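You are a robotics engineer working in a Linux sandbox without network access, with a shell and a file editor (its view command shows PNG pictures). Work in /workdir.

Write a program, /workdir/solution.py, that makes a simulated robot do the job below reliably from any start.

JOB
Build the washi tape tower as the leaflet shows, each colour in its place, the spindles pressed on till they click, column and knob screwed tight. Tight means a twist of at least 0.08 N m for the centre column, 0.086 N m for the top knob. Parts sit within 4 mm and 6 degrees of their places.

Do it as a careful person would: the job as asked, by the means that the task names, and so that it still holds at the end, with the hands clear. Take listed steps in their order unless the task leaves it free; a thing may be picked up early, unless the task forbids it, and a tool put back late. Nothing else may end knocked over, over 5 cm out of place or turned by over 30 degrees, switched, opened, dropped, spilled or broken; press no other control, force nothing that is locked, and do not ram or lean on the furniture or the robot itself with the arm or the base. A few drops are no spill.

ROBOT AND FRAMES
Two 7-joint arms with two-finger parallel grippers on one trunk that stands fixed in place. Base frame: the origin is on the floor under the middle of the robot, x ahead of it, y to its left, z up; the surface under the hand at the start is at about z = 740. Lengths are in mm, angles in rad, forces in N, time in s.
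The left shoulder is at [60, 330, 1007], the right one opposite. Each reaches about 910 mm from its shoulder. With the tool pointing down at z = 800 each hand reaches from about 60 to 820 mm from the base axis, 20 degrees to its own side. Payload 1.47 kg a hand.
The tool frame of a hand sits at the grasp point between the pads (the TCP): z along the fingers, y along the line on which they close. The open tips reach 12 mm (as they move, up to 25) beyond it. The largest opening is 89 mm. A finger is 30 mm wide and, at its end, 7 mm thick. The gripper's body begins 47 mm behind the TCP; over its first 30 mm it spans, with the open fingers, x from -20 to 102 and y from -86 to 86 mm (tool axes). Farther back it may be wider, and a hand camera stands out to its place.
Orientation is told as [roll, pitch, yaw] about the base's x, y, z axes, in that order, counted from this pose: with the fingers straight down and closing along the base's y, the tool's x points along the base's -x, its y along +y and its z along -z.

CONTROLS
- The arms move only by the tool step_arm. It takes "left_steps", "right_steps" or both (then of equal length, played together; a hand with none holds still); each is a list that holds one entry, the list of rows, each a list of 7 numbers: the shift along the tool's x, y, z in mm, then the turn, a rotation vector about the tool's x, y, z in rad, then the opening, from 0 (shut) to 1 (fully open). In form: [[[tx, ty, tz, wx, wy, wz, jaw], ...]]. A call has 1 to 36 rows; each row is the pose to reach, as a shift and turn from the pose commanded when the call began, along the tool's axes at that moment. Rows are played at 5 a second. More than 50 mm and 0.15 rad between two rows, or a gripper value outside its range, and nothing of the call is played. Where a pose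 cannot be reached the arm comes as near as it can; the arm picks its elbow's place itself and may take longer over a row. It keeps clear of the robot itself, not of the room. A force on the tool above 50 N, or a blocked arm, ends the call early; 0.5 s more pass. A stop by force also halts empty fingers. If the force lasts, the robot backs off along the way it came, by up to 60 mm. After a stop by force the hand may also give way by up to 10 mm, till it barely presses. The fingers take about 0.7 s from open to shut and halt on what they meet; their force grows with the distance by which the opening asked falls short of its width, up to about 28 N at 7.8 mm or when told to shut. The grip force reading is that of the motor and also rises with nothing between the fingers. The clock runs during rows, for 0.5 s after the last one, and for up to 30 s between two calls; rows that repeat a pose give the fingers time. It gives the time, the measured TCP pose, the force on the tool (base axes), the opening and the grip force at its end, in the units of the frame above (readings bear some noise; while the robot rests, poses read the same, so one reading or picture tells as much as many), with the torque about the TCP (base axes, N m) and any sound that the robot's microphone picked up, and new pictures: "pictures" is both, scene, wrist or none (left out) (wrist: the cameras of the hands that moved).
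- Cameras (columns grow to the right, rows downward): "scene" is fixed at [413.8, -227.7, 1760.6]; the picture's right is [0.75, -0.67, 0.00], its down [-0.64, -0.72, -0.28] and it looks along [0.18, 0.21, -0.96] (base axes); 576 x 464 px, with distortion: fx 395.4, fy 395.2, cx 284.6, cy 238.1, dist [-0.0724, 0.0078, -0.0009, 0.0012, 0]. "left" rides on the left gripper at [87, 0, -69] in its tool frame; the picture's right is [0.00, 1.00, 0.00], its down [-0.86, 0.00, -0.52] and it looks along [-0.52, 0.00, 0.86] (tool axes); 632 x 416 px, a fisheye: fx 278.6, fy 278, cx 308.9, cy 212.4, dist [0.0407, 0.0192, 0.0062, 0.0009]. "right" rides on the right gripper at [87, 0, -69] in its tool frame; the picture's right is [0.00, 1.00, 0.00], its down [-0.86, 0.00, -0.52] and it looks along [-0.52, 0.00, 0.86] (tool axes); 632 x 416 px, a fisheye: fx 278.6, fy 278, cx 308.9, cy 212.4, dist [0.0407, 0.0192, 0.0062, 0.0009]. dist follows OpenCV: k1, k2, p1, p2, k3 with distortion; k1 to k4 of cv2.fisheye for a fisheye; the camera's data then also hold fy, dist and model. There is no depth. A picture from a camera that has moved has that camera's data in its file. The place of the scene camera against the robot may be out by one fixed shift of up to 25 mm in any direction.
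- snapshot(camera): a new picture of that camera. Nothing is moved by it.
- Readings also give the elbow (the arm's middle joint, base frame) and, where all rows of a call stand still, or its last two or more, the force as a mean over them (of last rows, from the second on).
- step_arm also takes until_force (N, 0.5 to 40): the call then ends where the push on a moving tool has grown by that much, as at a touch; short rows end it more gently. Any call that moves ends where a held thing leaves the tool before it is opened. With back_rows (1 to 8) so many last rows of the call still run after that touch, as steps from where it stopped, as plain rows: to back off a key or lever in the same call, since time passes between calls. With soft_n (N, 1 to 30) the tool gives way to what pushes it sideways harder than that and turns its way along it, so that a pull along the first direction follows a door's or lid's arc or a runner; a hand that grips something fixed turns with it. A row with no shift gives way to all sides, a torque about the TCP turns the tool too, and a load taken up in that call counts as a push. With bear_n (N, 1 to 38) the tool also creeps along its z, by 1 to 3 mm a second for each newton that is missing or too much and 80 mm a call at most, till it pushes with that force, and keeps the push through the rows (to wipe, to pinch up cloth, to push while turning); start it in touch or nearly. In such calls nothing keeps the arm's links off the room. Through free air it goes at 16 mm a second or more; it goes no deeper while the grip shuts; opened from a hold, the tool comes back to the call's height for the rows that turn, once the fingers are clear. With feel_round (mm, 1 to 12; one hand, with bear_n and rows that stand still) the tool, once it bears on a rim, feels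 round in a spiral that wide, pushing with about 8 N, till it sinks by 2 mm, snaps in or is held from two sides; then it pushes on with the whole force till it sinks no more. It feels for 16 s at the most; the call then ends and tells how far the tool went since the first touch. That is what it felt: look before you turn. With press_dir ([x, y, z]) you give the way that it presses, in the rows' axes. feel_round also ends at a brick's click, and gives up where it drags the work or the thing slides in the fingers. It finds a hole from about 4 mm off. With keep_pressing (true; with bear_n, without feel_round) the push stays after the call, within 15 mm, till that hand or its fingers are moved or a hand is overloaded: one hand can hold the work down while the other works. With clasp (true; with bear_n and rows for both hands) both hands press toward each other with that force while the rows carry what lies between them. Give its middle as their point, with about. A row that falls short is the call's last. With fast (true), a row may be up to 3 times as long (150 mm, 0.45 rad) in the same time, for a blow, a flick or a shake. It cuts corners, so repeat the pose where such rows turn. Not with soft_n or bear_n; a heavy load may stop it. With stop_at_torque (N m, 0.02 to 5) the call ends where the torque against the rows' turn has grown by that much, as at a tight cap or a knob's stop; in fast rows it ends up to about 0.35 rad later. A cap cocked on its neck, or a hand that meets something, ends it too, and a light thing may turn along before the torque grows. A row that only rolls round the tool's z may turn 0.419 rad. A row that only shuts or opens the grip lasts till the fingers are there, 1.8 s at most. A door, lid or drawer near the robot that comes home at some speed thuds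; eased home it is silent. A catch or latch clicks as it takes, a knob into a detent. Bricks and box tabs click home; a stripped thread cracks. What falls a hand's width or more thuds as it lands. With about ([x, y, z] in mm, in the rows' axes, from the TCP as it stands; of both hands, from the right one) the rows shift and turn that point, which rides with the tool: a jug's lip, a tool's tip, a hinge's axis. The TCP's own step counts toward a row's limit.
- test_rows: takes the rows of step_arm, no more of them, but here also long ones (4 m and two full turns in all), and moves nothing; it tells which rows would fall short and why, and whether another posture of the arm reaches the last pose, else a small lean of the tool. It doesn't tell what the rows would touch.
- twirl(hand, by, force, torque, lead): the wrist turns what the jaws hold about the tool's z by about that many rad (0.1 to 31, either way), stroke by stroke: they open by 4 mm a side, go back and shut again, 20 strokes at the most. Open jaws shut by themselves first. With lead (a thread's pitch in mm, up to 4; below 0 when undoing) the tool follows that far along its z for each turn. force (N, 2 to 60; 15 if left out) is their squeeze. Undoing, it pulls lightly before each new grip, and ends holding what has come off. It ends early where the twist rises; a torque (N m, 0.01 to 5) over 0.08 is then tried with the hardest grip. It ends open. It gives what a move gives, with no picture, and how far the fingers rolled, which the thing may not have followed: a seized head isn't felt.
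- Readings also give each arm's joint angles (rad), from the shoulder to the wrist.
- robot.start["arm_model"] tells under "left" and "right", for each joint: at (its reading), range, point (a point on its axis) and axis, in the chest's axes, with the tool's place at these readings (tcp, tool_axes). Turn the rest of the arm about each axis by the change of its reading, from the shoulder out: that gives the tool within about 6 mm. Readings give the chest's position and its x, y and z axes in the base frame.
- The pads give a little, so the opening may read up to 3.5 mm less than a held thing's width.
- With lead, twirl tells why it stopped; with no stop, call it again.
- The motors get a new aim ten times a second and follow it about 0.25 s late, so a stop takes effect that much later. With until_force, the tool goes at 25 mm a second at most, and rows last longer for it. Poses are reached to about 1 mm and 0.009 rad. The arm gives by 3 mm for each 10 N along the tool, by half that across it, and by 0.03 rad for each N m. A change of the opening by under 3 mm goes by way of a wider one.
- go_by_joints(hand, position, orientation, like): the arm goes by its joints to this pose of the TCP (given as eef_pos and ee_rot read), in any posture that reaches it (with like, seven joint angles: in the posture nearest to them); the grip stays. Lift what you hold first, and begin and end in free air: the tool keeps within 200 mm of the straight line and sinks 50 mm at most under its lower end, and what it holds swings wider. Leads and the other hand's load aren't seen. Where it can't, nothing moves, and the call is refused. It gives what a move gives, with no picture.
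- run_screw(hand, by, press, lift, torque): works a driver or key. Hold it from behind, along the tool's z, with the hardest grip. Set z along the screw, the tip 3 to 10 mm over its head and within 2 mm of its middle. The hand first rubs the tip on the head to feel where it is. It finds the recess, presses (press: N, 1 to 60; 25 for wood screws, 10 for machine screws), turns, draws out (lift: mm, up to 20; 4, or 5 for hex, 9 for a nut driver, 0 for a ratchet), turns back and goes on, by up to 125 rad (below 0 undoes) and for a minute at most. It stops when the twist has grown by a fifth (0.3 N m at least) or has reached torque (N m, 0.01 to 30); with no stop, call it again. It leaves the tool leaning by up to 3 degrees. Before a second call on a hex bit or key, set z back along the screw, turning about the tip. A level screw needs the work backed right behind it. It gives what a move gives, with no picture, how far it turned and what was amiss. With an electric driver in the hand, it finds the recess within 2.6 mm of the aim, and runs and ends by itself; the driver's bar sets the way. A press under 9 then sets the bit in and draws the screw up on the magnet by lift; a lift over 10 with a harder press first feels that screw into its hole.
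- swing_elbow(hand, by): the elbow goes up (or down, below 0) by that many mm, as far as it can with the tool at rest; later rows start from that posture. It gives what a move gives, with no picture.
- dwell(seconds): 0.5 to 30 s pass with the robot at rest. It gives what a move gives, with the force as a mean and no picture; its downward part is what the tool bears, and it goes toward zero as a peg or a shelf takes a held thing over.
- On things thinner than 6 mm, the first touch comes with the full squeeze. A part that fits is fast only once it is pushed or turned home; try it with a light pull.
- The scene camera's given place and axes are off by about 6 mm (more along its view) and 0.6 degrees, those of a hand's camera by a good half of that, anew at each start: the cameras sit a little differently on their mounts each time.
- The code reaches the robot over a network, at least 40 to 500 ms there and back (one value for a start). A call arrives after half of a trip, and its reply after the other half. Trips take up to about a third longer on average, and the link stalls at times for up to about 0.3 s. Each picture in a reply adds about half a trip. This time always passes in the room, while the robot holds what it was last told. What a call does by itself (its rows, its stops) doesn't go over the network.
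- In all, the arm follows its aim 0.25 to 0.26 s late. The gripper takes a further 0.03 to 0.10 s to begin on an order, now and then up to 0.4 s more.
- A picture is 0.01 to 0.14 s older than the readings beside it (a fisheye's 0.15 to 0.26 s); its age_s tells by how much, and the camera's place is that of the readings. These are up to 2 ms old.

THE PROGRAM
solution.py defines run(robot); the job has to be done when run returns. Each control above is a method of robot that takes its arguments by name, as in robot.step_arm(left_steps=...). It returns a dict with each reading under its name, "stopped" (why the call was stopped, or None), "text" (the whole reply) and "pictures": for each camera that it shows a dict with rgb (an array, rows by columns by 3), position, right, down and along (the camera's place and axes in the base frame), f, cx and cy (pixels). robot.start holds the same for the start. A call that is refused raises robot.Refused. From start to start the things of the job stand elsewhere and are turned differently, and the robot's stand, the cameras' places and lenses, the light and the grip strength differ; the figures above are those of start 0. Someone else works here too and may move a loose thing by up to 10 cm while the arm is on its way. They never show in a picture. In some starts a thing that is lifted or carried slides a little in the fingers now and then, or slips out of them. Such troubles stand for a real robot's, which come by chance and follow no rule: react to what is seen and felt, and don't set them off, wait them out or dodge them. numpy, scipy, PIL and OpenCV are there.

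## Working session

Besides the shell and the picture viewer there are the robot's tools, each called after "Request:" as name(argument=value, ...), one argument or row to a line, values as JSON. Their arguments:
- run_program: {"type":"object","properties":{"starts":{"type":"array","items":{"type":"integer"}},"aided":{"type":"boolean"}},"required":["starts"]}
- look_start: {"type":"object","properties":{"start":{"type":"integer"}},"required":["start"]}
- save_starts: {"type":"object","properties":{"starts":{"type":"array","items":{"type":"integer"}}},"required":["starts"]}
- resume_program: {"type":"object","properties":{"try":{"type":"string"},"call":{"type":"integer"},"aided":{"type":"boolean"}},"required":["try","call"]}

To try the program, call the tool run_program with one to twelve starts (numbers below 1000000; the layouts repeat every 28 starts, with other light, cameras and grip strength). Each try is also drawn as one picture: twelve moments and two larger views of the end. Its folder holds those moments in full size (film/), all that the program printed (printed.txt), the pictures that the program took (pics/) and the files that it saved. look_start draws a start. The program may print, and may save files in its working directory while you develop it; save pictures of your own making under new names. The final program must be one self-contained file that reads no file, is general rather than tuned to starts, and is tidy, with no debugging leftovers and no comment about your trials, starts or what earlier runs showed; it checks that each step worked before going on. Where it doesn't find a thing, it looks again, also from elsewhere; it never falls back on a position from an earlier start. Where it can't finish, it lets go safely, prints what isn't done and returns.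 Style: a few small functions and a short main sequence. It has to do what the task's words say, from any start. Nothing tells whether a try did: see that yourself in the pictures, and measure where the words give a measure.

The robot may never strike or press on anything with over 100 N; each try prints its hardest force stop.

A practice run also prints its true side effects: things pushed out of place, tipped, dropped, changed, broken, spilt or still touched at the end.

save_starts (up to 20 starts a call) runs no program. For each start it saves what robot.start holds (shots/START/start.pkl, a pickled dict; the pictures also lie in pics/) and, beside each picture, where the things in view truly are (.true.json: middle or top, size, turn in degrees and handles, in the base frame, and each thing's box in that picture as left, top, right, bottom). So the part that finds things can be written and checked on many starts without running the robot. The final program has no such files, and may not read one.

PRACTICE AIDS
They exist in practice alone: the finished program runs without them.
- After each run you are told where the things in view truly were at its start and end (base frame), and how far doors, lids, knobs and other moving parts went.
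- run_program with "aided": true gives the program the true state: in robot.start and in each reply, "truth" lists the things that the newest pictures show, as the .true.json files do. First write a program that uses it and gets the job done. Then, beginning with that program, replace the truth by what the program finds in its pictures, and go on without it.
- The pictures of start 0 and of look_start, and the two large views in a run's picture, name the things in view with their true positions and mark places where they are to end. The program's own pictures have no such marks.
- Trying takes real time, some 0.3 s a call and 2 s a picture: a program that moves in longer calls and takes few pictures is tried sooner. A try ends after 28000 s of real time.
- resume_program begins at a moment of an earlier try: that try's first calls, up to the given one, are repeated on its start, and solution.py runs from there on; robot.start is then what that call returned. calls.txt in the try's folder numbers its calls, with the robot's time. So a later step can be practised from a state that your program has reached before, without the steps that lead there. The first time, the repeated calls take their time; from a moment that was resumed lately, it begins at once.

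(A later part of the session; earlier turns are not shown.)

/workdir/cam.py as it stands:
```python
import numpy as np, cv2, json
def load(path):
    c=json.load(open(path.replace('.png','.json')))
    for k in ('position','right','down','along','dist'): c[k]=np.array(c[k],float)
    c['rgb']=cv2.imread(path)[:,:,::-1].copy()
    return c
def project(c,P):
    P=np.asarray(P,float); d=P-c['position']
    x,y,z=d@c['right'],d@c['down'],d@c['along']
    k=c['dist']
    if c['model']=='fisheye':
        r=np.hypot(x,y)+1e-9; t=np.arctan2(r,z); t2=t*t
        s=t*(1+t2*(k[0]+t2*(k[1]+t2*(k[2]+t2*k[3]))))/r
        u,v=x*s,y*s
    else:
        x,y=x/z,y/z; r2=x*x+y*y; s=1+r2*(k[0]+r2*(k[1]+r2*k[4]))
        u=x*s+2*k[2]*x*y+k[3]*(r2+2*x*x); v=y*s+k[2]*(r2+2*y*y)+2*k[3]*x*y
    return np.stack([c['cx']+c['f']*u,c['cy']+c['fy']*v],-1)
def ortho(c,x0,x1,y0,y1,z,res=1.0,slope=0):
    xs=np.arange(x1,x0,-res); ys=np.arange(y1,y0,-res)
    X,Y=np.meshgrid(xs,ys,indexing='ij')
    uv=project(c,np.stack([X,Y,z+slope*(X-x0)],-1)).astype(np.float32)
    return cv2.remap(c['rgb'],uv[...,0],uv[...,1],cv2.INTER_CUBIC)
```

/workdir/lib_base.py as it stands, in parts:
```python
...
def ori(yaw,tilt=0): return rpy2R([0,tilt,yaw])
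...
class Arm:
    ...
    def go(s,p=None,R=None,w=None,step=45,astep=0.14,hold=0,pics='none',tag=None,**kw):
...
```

View /workdir/view/a.png

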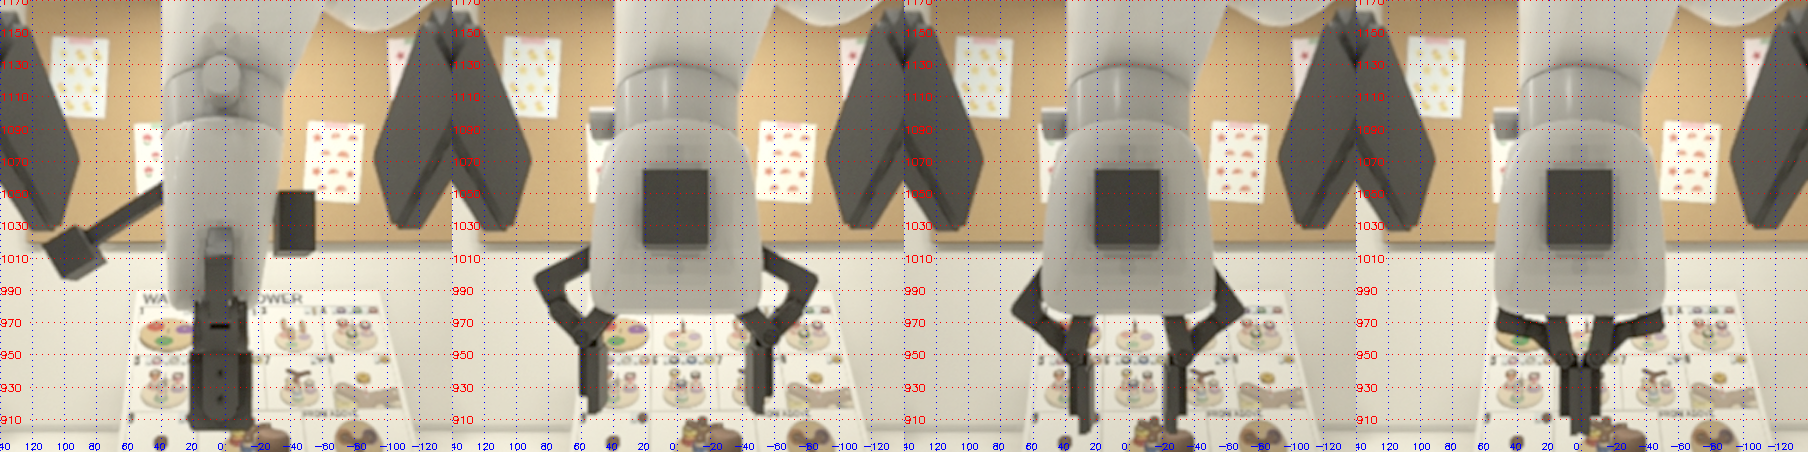

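View /workdir/view/b.png

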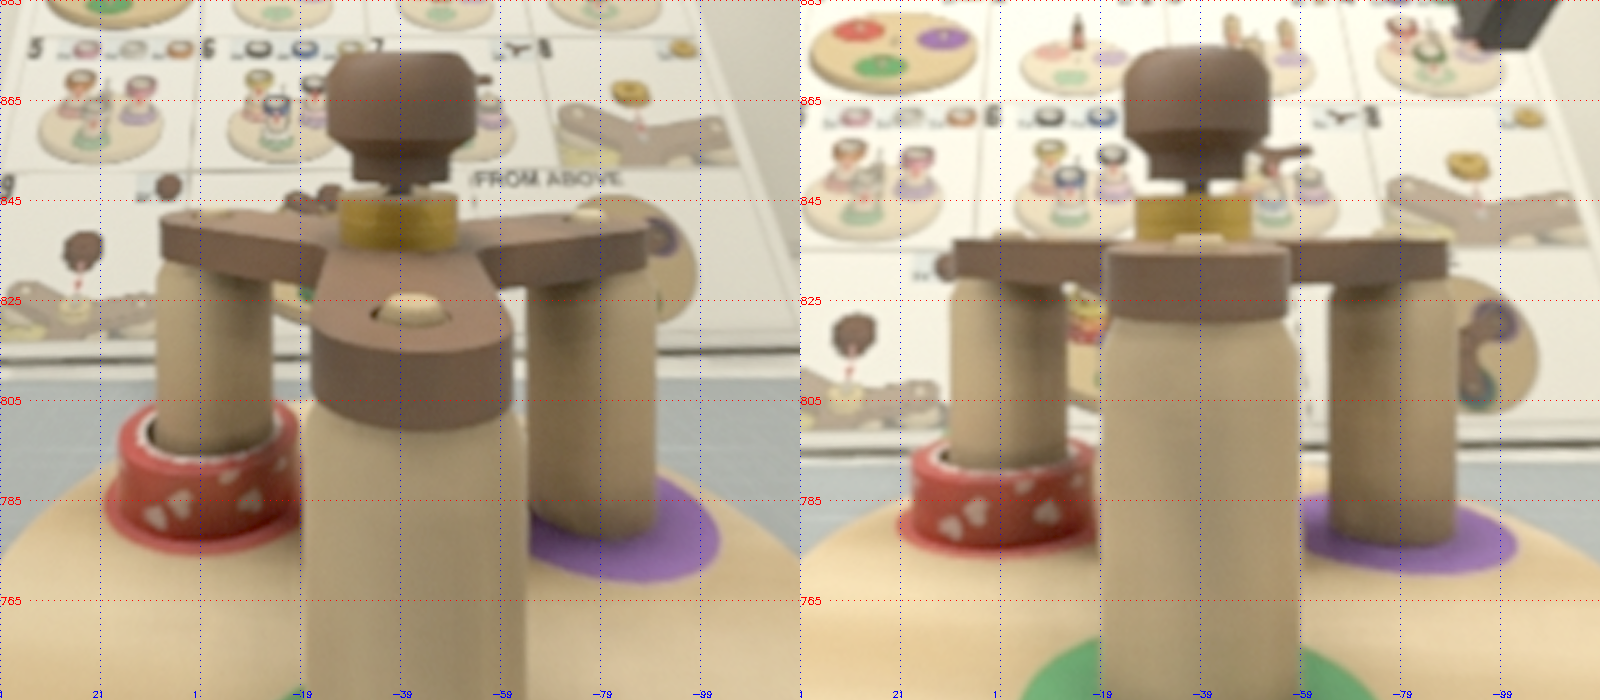

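```bash
cd /workdir; cat >> cam.py <<'E'
def ray(c,uv):
    K=np.array([[c['f'],0,c['cx']],[0,c['fy'],c['cy']],[0,0,1]])
    p=np.array(uv,float).reshape(-1,1,2)
    n=(cv2.fisheye.undistortPoints(p,K,c['dist']) if c['model']=='fisheye' else cv2.undistortPoints(p,K,c['dist'])).reshape(-1,2)
    d=n[:,:1]*c['right']+n[:,1:]*c['down']+c['along']
    return d/np.linalg.norm(d,axis=1,keepdims=True)
def tri(obs):
    A=0;b=0
    for c,uv in obs:
        d=ray(c,uv)[0]; M=np.eye(3)-np.outer(d,d); A=A+M; b=b+M@c['position']
    return np.linalg.solve(A,b)
def onz(c,uv,z):
    d=ray(c,uv); return c['position']+d*((z-c['position'][2])/d[:,2:])
E
python3 - <<'E'
from cam import *
L=lambda n:load(f'runs/003_start0/pics/{n}.png')
r=lambda u,v:(631-u,415-v)
s=L('000_scene')
print(tri([(L('006_right'),r(385,45)),(L('003_right'),r(546,59))]), tri([(L('006_right'),r(388,347)),(L('003_right'),r(550,332)),(L('008_right'),r(470,253))]))
print(tri([(L('006_right'),r(44,81)),(L('003_right'),r(163,61))]), tri([(L('006_right'),r(47,320)),(L('003_right'),r(176,348))]))
print(onz(s,np.array([(1420,765),(1080,1160),(122,465),(520,1000),(680,70),(682,335),(1052,715),(828,927),(462,502),(1040,637),(770,380)])/2.5,742).round())
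import json
P=np.array([t['centre'] for k in range(28) for c in('scene','left','right') for t in json.load(open(f'shots/{k}/pics/000_{c}.true.json'))['things']])
print(P.min(0),P.max(0))
d=np.minimum(np.hypot(P[:,0]-60,P[:,1]-330),np.hypot(P[:,0]-60,P[:,1]+330)); print(np.unique(np.c_[d.round(),P][d>760],axis=0).astype(int).tolist())
E
```

```text
[ 984.18412779 -265.63721136 1010.45875166] [ 825.0639408  -267.25191506  746.8165109 ]
[ 989.52043962  176.72023299 1006.80487659] [820.27930907 152.99515995 742.32088479]
[[1042. -650.  742.]
 [ 496. -659.  742.]
 [ 207.  557.  742.]
 [ 196. -191.  742.]
 [1049.  545.  742.]
 [ 793.  248.  742.]
 [ 787. -344.  742.]
 [ 467. -340.  742.]
 [ 474.  254.  742.]
 [ 839. -278.  742.]
 [ 830.  137.  742.]]
[ 309. -464.  744.] [887. 441. 790.]
[[762, 755, -17, 756], [765, 760, -22, 756], [766, 759, 17, 782], [766, 762, 23, 756], [767, 754, 3, 756], [768, 765, 25, 756], [769, 829, 339, 747], [769, 829, 343, 747], [772, 821, 200, 747], [773, 766, 15, 756], [773, 767, 18, 756], [773, 773, 32, 790], [773, 831, 280, 747], [776, 836, 353, 747], [777, 794, 74, 790], [777, 817, 157, 756], [779, 770, 10, 756], [783, 834, -212, 750], [786, 804, -78, 790], [790, 815, 96, 756], [791, 847, 411, 747], [795, 851, 254, 747], [801, 852, 208, 747], [820, 870, 204, 747], [820, 877, 265, 747], [823, 880, 261, 747], [824, 824, -22, 756], [827, 887, 322, 747], [833, 885, 218, 747]]
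```

```bash
cd /workdir
cat lib_base.py > solution.py; cat >> solution.py <<'E'
def run(robot):
    A=Arm(robot,'right')
    A.go((620,-39,850),ori(-1.57),hold=3)
    for d in [(0,0,0)]+[(0,.3,0)]*8+[(0,-.3,0)]*6+[(.3,0,0)]*6+[(0,0,-5)]*4:
        A.go(A.p+d,hold=1,pics='wrist')
E
```

```text
(no output)
```

Request:
run_program(
  starts=[0],
  aided=true,
)

```text
start 0: the program ran to its end; ended at 28 s after 26 calls; force stops 0; side effects: none; picture: runs/012_start0/film.png
truly, at the start (base frame, mm): tower base middle [632.0, -39.0, 767.0], turned -90.0 degrees; new washi roll middle [476.0, -11.0, 756.0], turned 125.0 degrees; new washi roll middle [602.0, 324.0, 747.0], turned -80.0 degrees; new washi roll middle [852.0, 208.0, 747.0], turned -13.0 degrees; new washi roll middle [767.0, 18.0, 756.0], turned -138.0 degrees; new washi roll middle [374.0, 214.0, 747.0], turned 173.0 degrees; new washi roll middle [723.0, 216.0, 756.0], turned -168.0 degrees; new washi roll middle [655.0, 230.0, 756.0], turned 111.0 degrees; new washi roll middle [519.0, 319.0, 747.0], turned 178.0 degrees; new washi roll middle [626.0, 158.0, 756.0], turned 138.0 degrees; three-armed crown middle [704.0, -211.0, 753.0], turned 31.0 degrees; brass collar middle [546.0, -278.0, 753.0], turned -79.0 degrees; centre column middle [476.0, -210.0, 790.0], turned -157.0 degrees; tape spindle middle [412.0, -152.0, 774.0], turned 66.0 degrees; tape spindle middle [482.0, -258.0, 782.0], turned 83.0 degrees; tape spindle middle [494.0, 81.0, 782.0], turned -2.0 degrees
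truly, at the end (base frame, mm): tower base middle [632.0, -39.0, 767.0], turned -90.0 degrees; new washi roll middle [476.0, -11.0, 756.0], turned 125.0 degrees; new washi roll middle [602.0, 324.0, 747.0], turned -80.0 degrees; new washi roll middle [852.0, 208.0, 747.0], turned -13.0 degrees; new washi roll middle [767.0, 18.0, 756.0], turned -138.0 degrees; new washi roll middle [374.0, 214.0, 747.0], turned 173.0 degrees; new washi roll middle [723.0, 216.0, 756.0], turned -168.0 degrees; new washi roll middle [655.0, 230.0, 756.0], turned 111.0 degrees; new washi roll middle [519.0, 319.0, 747.0], turned 178.0 degrees; new washi roll middle [626.0, 158.0, 756.0], turned 138.0 degrees; three-armed crown middle [704.0, -211.0, 753.0], turned 31.0 degrees; brass collar middle [546.0, -278.0, 753.0], turned -79.0 degrees; centre column middle [476.0, -210.0, 790.0], turned -157.0 degrees; tape spindle middle [412.0, -152.0, 774.0], turned 66.0 degrees; tape spindle middle [482.0, -258.0, 782.0], turned 83.0 degrees; tape spindle middle [494.0, 81.0, 782.0], turned -2.0 degrees
```

```bash
cd /workdir; python3 - <<'E'
from cam import *
import glob
ref=None
cum=np.cumsum([(0,0,0)]+[(0,.3,0)]*8+[(0,-.3,0)]*6+[(.3,0,0)]*6+[(0,0,-5)]*4,axis=0)
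for f,d in zip(sorted(glob.glob('runs/012_start0/pics/*_right.png'))[1:],cum):
    c=load(f); o=ortho(c,560,700,-60,50,773,0.25).astype(np.float32)
    red=np.clip((o[...,0]/(o[...,1]+1)-1.9)/0.8,0,1); gr=np.clip((o[...,1]/(o[...,0]+1)-1.1)/0.4,0,1)
    m=cv2.moments(red); p=np.array([700-m['m01']/m['m00']/4,50-m['m10']/m['m00']/4])
    if ref is None: ref=p; c0=c['position']
    print(d.round(1),'read',(c['position']-c0).round(1),'disc moved',(p-ref).round(2), 'vs cmd',(p-ref-(c['position']-c0-d)[:2]).round(2),c['along'])
E
```

```text
[0. 0. 0.] read [0. 0. 0.] disc moved [0. 0.] vs cmd [0. 0.] [-0.0016 -0.5164 -0.8564]
[0.  0.3 0. ] read [0. 0. 0.] disc moved [ 0.01 -0.03] vs cmd [0.01 0.27] [-0.0016 -0.5165 -0.8563]
[0.  0.6 0. ] read [0. 0. 0.] disc moved [ 0.   -0.03] vs cmd [0.   0.57] [-0.0016 -0.5165 -0.8563]
[0.  0.9 0. ] read [0.4 0.4 0.1] disc moved [-0.05  0.08] vs cmd [-0.45  0.58] [-0.0017 -0.5166 -0.8563]
[0.  1.2 0. ] read [0.5 0.4 0.2] disc moved [ 0.02 -0.02] vs cmd [-0.48  0.78] [-0.0016 -0.5164 -0.8563]
[0.  1.5 0. ] read [0.4 0.5 0.2] disc moved [-0.06  0.06] vs cmd [-0.46  1.06] [-0.0016 -0.5165 -0.8563]
[0.  1.8 0. ] read [0.5 1.9 0. ] disc moved [0.12 0.11] vs cmd [-0.38  0.01] [-0.0015 -0.5163 -0.8563]
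[0.  2.1 0. ] read [0.5 1.9 0.1] disc moved [0.08 0.19] vs cmd [-0.42  0.39] [-0.0015 -0.5162 -0.8564]
[0.  2.4 0. ] read [0.5 1.9 0.1] disc moved [0.09 0.18] vs cmd [-0.41  0.68] [-0.0015 -0.5162 -0.8564]
[0.  2.1 0. ] read [0.5 1.8 0.1] disc moved [0.09 0.08] vs cmd [-0.41  0.38] [-0.0015 -0.5162 -0.8564]
[0.  1.8 0. ] read [0.5 1.8 0.1] disc moved [0.1  0.07] vs cmd [-0.4   0.07] [-0.0015 -0.5162 -0.8564]
[0.  1.5 0. ] read [0.5 2.  1.2] disc moved [0.15 0.24] vs cmd [-0.35 -0.26] [-0.001  -0.5164 -0.8563]
[0.  1.2 0. ] read [0.5 1.9 1.1] disc moved [0.19 0.1 ] vs cmd [-0.31 -0.6 ] [-0.0011 -0.5166 -0.8562]
[0.  0.9 0. ] read [-0.3  1.3  1.3] disc moved [0.01 0.08] vs cmd [ 0.31 -0.32] [-0.001  -0.5166 -0.8562]
[0.  0.6 0. ] read [0.4 0.5 0. ] disc moved [-0.14  0.22] vs cmd [-0.54  0.32] [-0.0017 -0.5163 -0.8564]
[0.3 0.6 0. ] read [1.2 1.2 0.1] disc moved [0.08 0.22] vs cmd [-0.82 -0.38] [-0.0014 -0.5166 -0.8563]
[0.6 0.6 0. ] read [1.1 1.3 0.2] disc moved [-0.03  0.22] vs cmd [-0.53 -0.48] [-0.0012 -0.5164 -0.8563]
[0.9 0.6 0. ] read [1.2 1.3 0.2] disc moved [0.08 0.2 ] vs cmd [-0.22 -0.5 ] [-0.0012 -0.5165 -0.8563]
[1.2 0.6 0. ] read [2.  0.6 0.2] disc moved [0.1  0.19] vs cmd [-0.7   0.19] [-0.0014 -0.5167 -0.8562]
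[1.5 0.6 0. ] read [2.9 0.9 0.3] disc moved [-0.69  0.61] vs cmd [-2.09  0.31] [-0.0018 -0.5165 -0.8563]
[1.8 0.6 0. ] read [2.9 0.7 0.5] disc moved [0.07 0.13] vs cmd [-1.03  0.03] [-0.0017 -0.5164 -0.8564]
[ 1.8  0.6 -5. ] read [ 2.3  0.8 -5. ] disc moved [-0.22  0.56] vs cmd [-0.72  0.36] [-0.0019 -0.5165 -0.8564]
[  1.8   0.6 -10. ] read [ 2.9  0.3 -9.1] disc moved [ 0.42 -0.02] vs cmd [-0.68  0.28] [-0.0017 -0.5166 -0.8562]
[  1.8   0.6 -15. ] read [  3.4   0.4 -14.5] disc moved [0.1  0.44] vs cmd [-1.5   0.64] [-0.0014 -0.5163 -0.8564]
[  1.8   0.6 -20. ] read [  3.    1.1 -20. ] disc moved [0.2  0.16] vs cmd [-1.   -0.34] [-0.0016 -0.5167 -0.8562]
```

```bash
cd /workdir; mkdir -p src
cat > src/10_geometry.py <<'E'
# ---------------------------------------------------------------- geometry

UP = np.array([0.0, 0.0, 1.0])
POINTING_DOWN = np.diag([-1.0, 1.0, -1.0])


def pose(position=(0, 0, 0), axes=np.eye(3)):
    matrix = np.eye(4)
    matrix[:3, :3], matrix[:3, 3] = axes, position
    return matrix


def turn(vector):
    return Rotation.from_rotvec(vector).as_matrix()


def turn_between(a, b):
    """Rotation vector of the shortest turn from direction a to direction b."""
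    normal = np.cross(a, b)
    size = np.linalg.norm(normal)
    return normal / size * np.arctan2(size, a @ b) if size > 1e-9 else np.array([np.pi * (a @ b < 0), 0, 0])


def rotation_vector(axes):
    return Rotation.from_matrix(axes).as_rotvec()


def shifted(matrix, by):
    return pose(matrix[:3, 3] + by, matrix[:3, :3])


def apply(matrix, points):
    return np.asarray(points) @ matrix[:3, :3].T + matrix[:3, 3]


def heading(angle):
    return np.stack([np.cos(angle), np.sin(angle), np.zeros_like(angle)], -1)


def wrap(angle, period=2 * np.pi):
    return (angle + period / 2) % period - period / 2


def unit(vectors):
    return vectors / np.maximum(np.linalg.norm(vectors, axis=-1, keepdims=True), 1e-9)


def tilt_of(matrix):
    return np.arccos(np.clip(matrix[2, 2], -1, 1))

E
cat > src/20_hand.py <<'E'

# ---------------------------------------------------------------- arms

FULL_OPENING = 88.9
WRIST_BACK, WRIST_SIDE, ARM_LENGTH = 246.8, 76.0, 649.0
ROW_SHIFT, ROW_TURN, MOST_ROWS = 45.0, 0.14, 36


def fingertip(opening):
    """How far the tips reach beyond the TCP at this opening."""
    return np.sqrt(55.0 ** 2 - (opening / 2 - 9) ** 2) - 29.9


class Hand:
    """One arm: moves to absolute tool poses and keeps its latest readings."""

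    def __init__(self, robot, side):
        self.robot, self.side = robot, side
        self.sign = 1 if side == "left" else -1
        self.shoulder = np.add(robot.start["chest position"], robot.start["arm_model"][side]["point"][0])
        self.opening = FULL_OPENING
        self.mount = np.eye(4)
        self.read(robot.start)

    def read(self, reply, aim=None):
        """Take over a reply. The commanded pose is not reported, so it is tracked and drawn to the readings."""
        axes = Rotation.from_euler("xyz", reply[self.side + "_ee_rot"]).as_matrix() @ POINTING_DOWN
        self.pose = pose(reply[self.side + "_eef_pos"], axes)
        self.width = reply[self.side + "_width"]
        self.roll_joint = reply[self.side + "_joint angles"][6]
        self.reply = reply
        self.arrived = aim is not None and not reply["stopped"] and np.allclose(self.pose, aim, atol=4) \
            and np.allclose(axes, aim[:3, :3], atol=0.04)
        self.aim = shifted(self.pose, 0.6 * (aim - self.pose)[:3, 3]) if self.arrived else self.pose
        return reply

    def azimuth(self, position):
        return np.arctan2(position[1] - self.shoulder[1], position[0] - self.shoulder[0])

    def compose(self, position, lean, spin):
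        """Tool pose from a lean (rotation vector) and a spin; at spin 0 the camera is on the far side."""
        return pose(position, turn(lean) @ turn(UP * (self.azimuth(position) + np.pi + spin)) @ POINTING_DOWN)

    def split(self, tool):
        lean = turn_between(-UP, tool[:3, 2])
        side = turn(-lean) @ tool[:3, 0]
        return tool[:3, 3], lean, wrap(np.arctan2(side[1], side[0]) - self.azimuth(tool[:3, 3]))

    def reaching_out(self, position, lean=0.0, spin=0.0):
        return self.compose(position, lean * heading(self.azimuth(position) - np.pi / 2), spin)

    def slack(self, tool):
        """How much farther the arm could stretch at this tool pose."""
        to_shoulder = self.shoulder - (tool[:3, 3] - WRIST_BACK * tool[:3, 2])
        along = to_shoulder @ tool[:3, 2]
        return ARM_LENGTH - np.hypot(along, np.sqrt(to_shoulder @ to_shoulder - along ** 2) - WRIST_SIDE)

    def path(self, goals, stride):
        """Rows of poses through the goals, spinning the way that stays within the last joint's range."""
        position, lean, spin = self.split(self.aim)
        joint = self.sign * self.roll_joint
        last = np.r_[position, lean, joint + wrap(spin - joint)]
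        for goal in goals:
            position, lean, spin = self.split(goal)
            same_side = abs(wrap(spin - last[6])) < 0.3
            end = np.r_[position, lean, last[6] + wrap(spin - last[6]) if same_side else spin]
            change = end - last
            swing = np.linalg.norm(change[3:6]) + abs(change[6] + self.azimuth(end) - self.azimuth(last))
            count = int(max(np.linalg.norm(change[:3]) / stride, 1.15 * swing / ROW_TURN)) + 1
            for share in np.arange(1, count + 1) / count:
                point = last + share * change
                drift = (1 - share) * self.azimuth(last) + share * self.azimuth(end) - self.azimuth(point)
                yield self.compose(point[:3], point[3:6], point[6] + drift)
            last = end

    def move(self, *goals, opening=None, stride=ROW_SHIFT, rest=0, picture=False, **options):
        """Pass through the goals (none: stay). Tells whether the last one was reached."""
        self.opening = self.opening if opening is None else min(opening, FULL_OPENING)
        todo = list(self.path(goals or [self.aim], stride))
        todo += [todo[-1]] * (2 if picture else rest)
        while todo:
            rows, back = [], np.linalg.inv(self.aim)
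            while todo and len(rows) < MOST_ROWS and (not rows or np.linalg.norm(rows[-1][3:6]) < 2.9):
                aim = todo.pop(0)
                step = back @ aim
                rows.append([*map(float, np.r_[step[:3, 3], rotation_vector(step[:3, :3])]),
                             float(self.opening / FULL_OPENING)])
            self.read(self.robot.step_arm(**{self.side + "_steps": [rows]}, **options,
                                          pictures="wrist" if picture and not todo else "none"), aim)
            if not self.arrived:
                break
        return self.arrived

E
cat > src/00_head.py <<'E'
"""Builds the washi tape tower with two arms, guided by the hand cameras and by touch."""
import itertools

import cv2
import numpy as np
from scipy import ndimage
from scipy.optimize import least_squares, linear_sum_assignment
from scipy.spatial.transform import Rotation

E
cat > collect.py <<'E'
import pickle
def run(robot):
    H={s:Hand(robot,s) for s in('left','right')}; log=[]; known={}
    rng=np.random.default_rng(int(robot.start['left_eef_pos'][0]*10))
    def shot(h,goals,tag,opening=88.9):
        ok=h.move(*goals,picture=True,opening=opening)
        if not ok:
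            print('short',tag,[l for l in h.reply['text'].split('\n') if 'short' in l or 'stopped' in l],h.reply[h.side+'_joint angles'])
        r=h.reply if h.side in h.reply['pictures'] else robot.snapshot(camera=h.side)
        log.append(dict(tag=tag,side=h.side,tool=h.pose,width=h.width,pic=r['pictures'][h.side],truth=r['truth'],joints=h.reply[h.side+'_joint angles']))
        for t in r['truth']: known[(t['name'],*[round(x/20) for x in t['centre']])]=t
    def park(h): h.move(pose([*h.pose[:2,3],990],h.pose[:3,:3]),h.reaching_out([430,h.sign*340,1000]))
    for h in H.values(): shot(h,[h.reaching_out([430,h.sign*340,1000])],'survey')
    for h in H.values():
        s=h.sign
        shot(h,[h.reaching_out([690,s*330,980],0.5)],'survey')
        shot(h,[h.reaching_out([660,s*90,980],0.5)],'survey')
        shot(h,[h.reaching_out([460,s*90,1000])],'survey')
        B=np.array([t['centre'] for t in known.values() if 'base' in t['name']][0]); B[2]=880
        d=B-h.shoulder; d[2]=0; B=B-unit(d)*max(0,np.linalg.norm(d)-640)
        shot(h,[h.reaching_out(B+[0,0,40],0,-s*2.0),h.reaching_out(B,0,-s*2.0)],'calib')
        shot(h,[h.reaching_out(B,0,0)],'calib')
        shot(h,[h.reaching_out(B,0,s*2.0)],'calib')
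        park(h)
    for h in H.values():
        th=[t for t in known.values() if (t['centre'][1]>-10)==(h.sign>0) and 'base' not in t['name']]
        flat=[t for t in th if 'roll' in t['name'] and t['tilt']==0]; rng.shuffle(flat)
        th=[t for t in th if not any(t is f for f in flat[(2 if h.sign>0 else 0):])]
        for t in sorted(th,key=lambda t:t['centre'][0]):
            c=np.array(t['centre']); spin=rng.uniform(-1.6,1.6)
            for lean in (0,.2,.4,.6,.75):
                z=unit(h.reaching_out(c,lean)[:3,2]); p=c-z*((850 if t['foot_top_z'][1]<800 else 865)-c[2])/-z[2]
                g=h.reaching_out(p,lean,spin*(1-lean))
                if h.slack(g)>12: break
            shot(h,[shifted(h.pose,[0,0,max(0,890-h.pose[2,3])]),shifted(g,[0,0,30]),g],'close '+t['name'],60)
        park(h)
    for l in log:
        l['pic']=dict(l['pic']); l['pic']['rgb']=cv2.imencode('.png',l['pic']['rgb'])[1]
    pickle.dump(log,open('log.pkl','wb'))
E
cat src/00_head.py src/10_geometry.py src/20_hand.py collect.py > solution.py
```

```text
(no output)
```

Request:
run_program(
  starts=[4,21],
  aided=true,
)

```text
start 4: the program ran to its end; ended at 113 s after 30 calls; force stops 0; side effects: none; picture: runs/013_start4/film.png
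truly, at the start (base frame, mm): tower base middle [632.0, -39.0, 767.0], turned -90.0 degrees; new washi roll middle [554.0, -165.0, 756.0], turned -24.0 degrees; new washi roll middle [615.0, 156.0, 756.0], turned 104.0 degrees; new washi roll middle [551.0, 226.0, 756.0], turned 162.0 degrees; new washi roll middle [799.0, 239.0, 752.0], turned 162.0 degrees; new washi roll middle [721.0, 227.0, 756.0], turned 147.0 degrees; new washi roll middle [732.0, 146.0, 756.0], turned 90.0 degrees; new washi roll middle [409.0, 14.0, 747.0], turned -147.0 degrees; new washi roll middle [448.0, 241.0, 753.0], turned -137.0 degrees; new washi roll middle [515.0, 95.0, 756.0], turned -38.0 degrees; three-armed crown middle [726.0, -236.0, 753.0], turned -15.0 degrees; brass collar middle [539.0, -386.0, 744.0], turned 163.0 degrees; centre column middle [417.0, -139.0, 781.0], turned -9.0 degrees; tape spindle middle [672.0, -331.0, 782.0], turned 27.0 degrees; tape spindle middle [626.0, -244.0, 782.0], turned 174.0 degrees; tape spindle middle [596.0, 85.0, 782.0], turned -133.0 degrees
truly, at the end (base frame, mm): tower base middle [632.0, -39.0, 767.0], turned -90.0 degrees; new washi roll middle [554.0, -165.0, 756.0], turned -24.0 degrees; new washi roll middle [615.0, 156.0, 756.0], turned 104.0 degrees; new washi roll middle [551.0, 226.0, 756.0], turned 162.0 degrees; new washi roll middle [799.0, 239.0, 752.0], turned 162.0 degrees; new washi roll middle [721.0, 227.0, 756.0], turned 147.0 degrees; new washi roll middle [732.0, 146.0, 756.0], turned 90.0 degrees; new washi roll middle [409.0, 14.0, 747.0], turned -147.0 degrees; new washi roll middle [448.0, 241.0, 753.0], turned -137.0 degrees; new washi roll middle [515.0, 95.0, 756.0], turned -38.0 degrees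; three-armed crown middle [726.0, -236.0, 753.0], turned -15.0 degrees; brass collar middle [539.0, -386.0, 744.0], turned 163.0 degrees; centre column middle [417.0, -139.0, 781.0], turned -9.0 degrees; tape spindle middle [672.0, -331.0, 782.0], turned 27.0 degrees; tape spindle middle [626.0, -244.0, 782.0], turned 174.0 degrees; tape spindle middle [596.0, 85.0, 782.0], turned -133.0 degrees

start 21: the program ran to its end; ended at 108 s after 28 calls; force stops 0; side effects: none; picture: runs/013_start21/film.png
truly, at the start (base frame, mm): tower base middle [632.0, 11.0, 767.0], turned -90.0 degrees; new washi roll middle [755.0, -76.0, 756.0], turned -14.0 degrees; new washi roll middle [741.0, 285.0, 756.0], turned 95.0 degrees; new washi roll middle [716.0, 142.0, 756.0], turned 135.0 degrees; new washi roll middle [593.0, 355.0, 747.0], turned 20.0 degrees; new washi roll middle [682.0, 382.0, 747.0], turned -19.0 degrees; new washi roll middle [772.0, 381.0, 747.0], turned -67.0 degrees; new washi roll middle [428.0, 98.0, 747.0], turned -137.0 degrees; new washi roll middle [571.0, -150.0, 756.0], turned -168.0 degrees; new washi roll middle [338.0, 155.0, 747.0], turned 82.0 degrees; three-armed crown middle [684.0, -194.0, 753.0], turned -90.0 degrees; brass collar middle [494.0, -84.0, 753.0], turned 147.0 degrees; centre column middle [834.0, -212.0, 750.0], turned 91.0 degrees; tape spindle middle [355.0, -169.0, 774.0], turned 121.0 degrees; tape spindle middle [715.0, -332.0, 754.0], turned 178.0 degrees; tape spindle middle [617.0, 125.0, 782.0], turned 172.0 degrees
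truly, at the end (base frame, mm): tower base middle [632.0, 11.0, 767.0], turned -90.0 degrees; new washi roll middle [755.0, -76.0, 756.0], turned -14.0 degrees; new washi roll middle [741.0, 285.0, 756.0], turned 95.0 degrees; new washi roll middle [716.0, 142.0, 756.0], turned 135.0 degrees; new washi roll middle [593.0, 355.0, 747.0], turned 20.0 degrees; new washi roll middle [682.0, 382.0, 747.0], turned -19.0 degrees; new washi roll middle [772.0, 381.0, 747.0], turned -67.0 degrees; new washi roll middle [428.0, 98.0, 747.0], turned -137.0 degrees; new washi roll middle [571.0, -150.0, 756.0], turned -168.0 degrees; new washi roll middle [338.0, 155.0, 747.0], turned 82.0 degrees; three-armed crown middle [684.0, -194.0, 753.0], turned -90.0 degrees; brass collar middle [494.0, -84.0, 753.0], turned 147.0 degrees; centre column middle [834.0, -212.0, 750.0], turned 91.0 degrees; tape spindle middle [355.0, -169.0, 774.0], turned 121.0 degrees; tape spindle middle [715.0, -332.0, 754.0], turned 178.0 degrees; tape spindle middle [617.0, 125.0, 782.0], turned 172.0 degrees
```

```bash
cd /workdir; ls runs runs/013*; df -h . | tail -1
```

```text
runs:
003_start0
004_start0
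005_start0
006_start0
007_start0
008_start0
009_start0
010_start0
011_start0
012_start0
013_start21
013_start4

runs/013_start21:
calls.txt
film
film.png
log.pkl
pics
printed.txt
solution.py

runs/013_start4:
calls.txt
film
film.png
log.pkl
pics
printed.txt
solution.py
/dev/vda        252G  1.6G   80G   2% /
```

```bash
cd /workdir
cat > data.py <<'E'
import pickle,glob,cv2,numpy as np
def logs(pattern='runs/01[3-9]_start*/log.pkl'):
    for f in sorted(glob.glob(pattern),key=lambda f:int(f.split('start')[1].split('/')[0])):
        L=pickle.load(open(f,'rb'))
        for l in L: l['pic']['rgb']=cv2.imdecode(l['pic']['rgb'],1)
        yield int(f.split('start')[1].split('/')[0]),L
def grid(T,cols,out,scale=1):
    T=list(T)
    while len(T)%cols: T.append(T[0]*0)
    im=np.vstack([np.hstack(T[i:i+cols]) for i in range(0,len(T),cols)])
    if scale!=1: im=cv2.resize(im,None,fx=scale,fy=scale,interpolation=cv2.INTER_AREA if scale<1 else cv2.INTER_CUBIC)
    cv2.imwrite(out,np.ascontiguousarray(im[:,:,::-1]))
E
python3 - <<'E'
from data import *
for s,L in logs():
    if s==4:
        print([(l['tag'],np.round(l['joints'][6],1)) for l in L]); print([t for l in L for t in l['truth'] if 'knob' in t['name']][:1])
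        grid([l['pic']['rgb'] for l in L[:7]]+[l['pic']['rgb'] for l in L if 'knob' in l['tag']]+[L[-1]['pic']['rgb']],3,'view/a.png',0.85)
E
```

```text
[('survey', np.float64(0.2)), ('survey', np.float64(0.1)), ('survey', np.float64(-0.2)), ('survey', np.float64(-0.2)), ('survey', np.float64(0.0)), ('calib', np.float64(-2.1)), ('calib', np.float64(-0.2)), ('calib', np.float64(1.6)), ('survey', np.float64(-0.1)), ('survey', np.float64(-0.1)), ('survey', np.float64(0.0)), ('calib', np.float64(-2.0)), ('calib', np.float64(-0.1)), ('calib', np.float64(1.8)), ('close new washi roll', np.float64(1.4)), ('close new washi roll', np.float64(-0.6)), ('close tape spindle', np.float64(1.2)), ('close new washi roll', np.float64(0.8)), ('close new washi roll', np.float64(1.1)), ('close centre column', np.float64(1.0)), ('close brass collar', np.float64(-1.3)), ('close tape spindle', np.float64(-0.3)), ('close tape spindle', np.float64(-0.5)), ('close three-armed crown', np.float64(-1.3))]
[]
```

View /workdir/view/a.png

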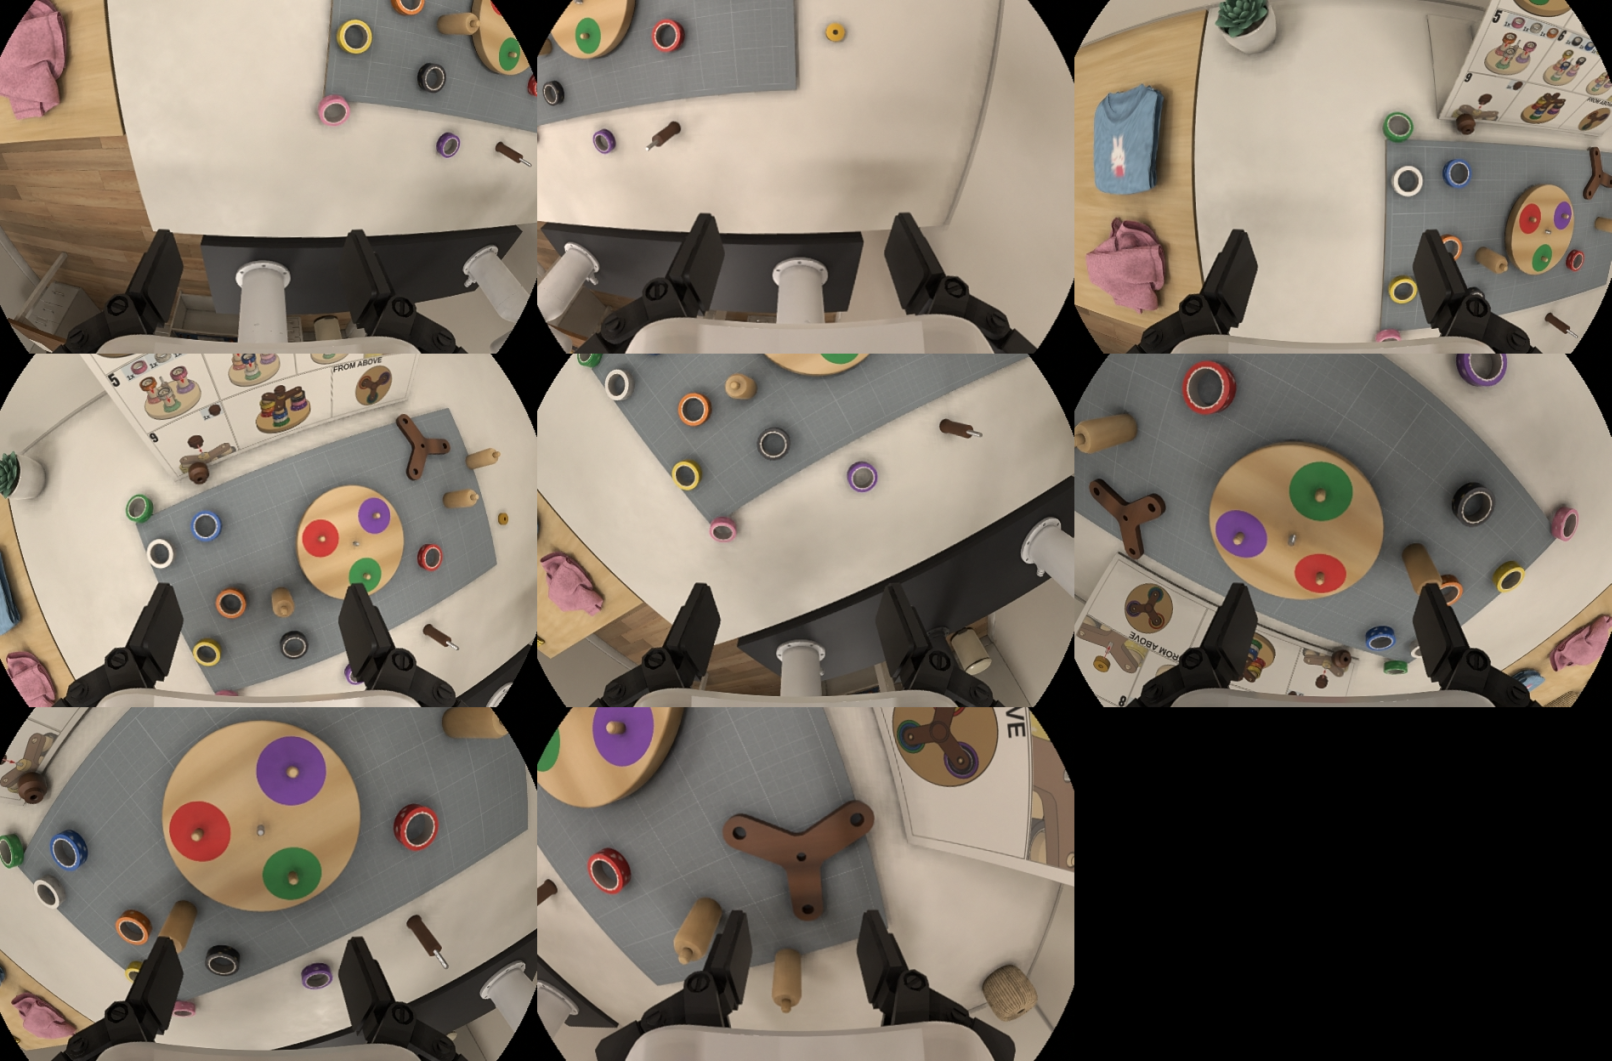

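```bash
cd /workdir
python3 - <<'E'
s=open('collect.py').read()
s=s.replace("h.reaching_out([430,h.sign*340,1000])],'survey')","h.reaching_out([480,h.sign*340,1000],0.25)],'survey')").replace("h.reaching_out([460,s*90,1000])","h.reaching_out([480,s*90,1000],0.25)")
s=s.replace("    for h in H.values():\n        th=","""    C=[]
    for l in log:
        if l['tag']!='survey': continue
        o=ortho(l['pic'],300,880,-520,480,758).astype(float); g=np.percentile(o.sum(2),85)
        m=(o.sum(2)<0.45*g)&(o[...,0]>1.3*o[...,1])&(o[...,0]<2.1*o[...,1])&(o[...,2]<o[...,1])&(o.sum(2)>0.1*g)
        m=cv2.morphologyEx(m.astype(np.uint8),cv2.MORPH_CLOSE,np.ones((5,5))); m=cv2.morphologyEx(m,cv2.MORPH_OPEN,np.ones((13,13)))
        for st,c in list(zip(*cv2.connectedComponentsWithStats(m)[2:]))[1:]:
            p=np.array([880-c[1],480-c[0]])
            if 300<st[4]<1100 and all(np.linalg.norm(p-t['centre'][:2])>(55 if 'crown' in t['name'] else 30) for t in known.values()): C.append(p)
    if C:
        C=np.array(C); D=np.linalg.norm(C[:,None]-C,axis=2)<12; k=C[D[np.argmax(D.sum(1)-C[:,0]/2000)]].mean(0)
        known['k']=dict(name='knob',centre=[*k,758],tilt=0,foot_top_z=[740,775]); print('knob',k.round())
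    for h in H.values():
        th=""")
s=open('cam.py').read().split('def ray')[0].replace('import numpy as np, cv2, json','')+s
open('collect.py','w').write(s)
E
cat src/00_head.py src/10_geometry.py src/20_hand.py collect.py > solution.py; rm -r runs/013_start4/log.pkl
```

```text
(no output)
```

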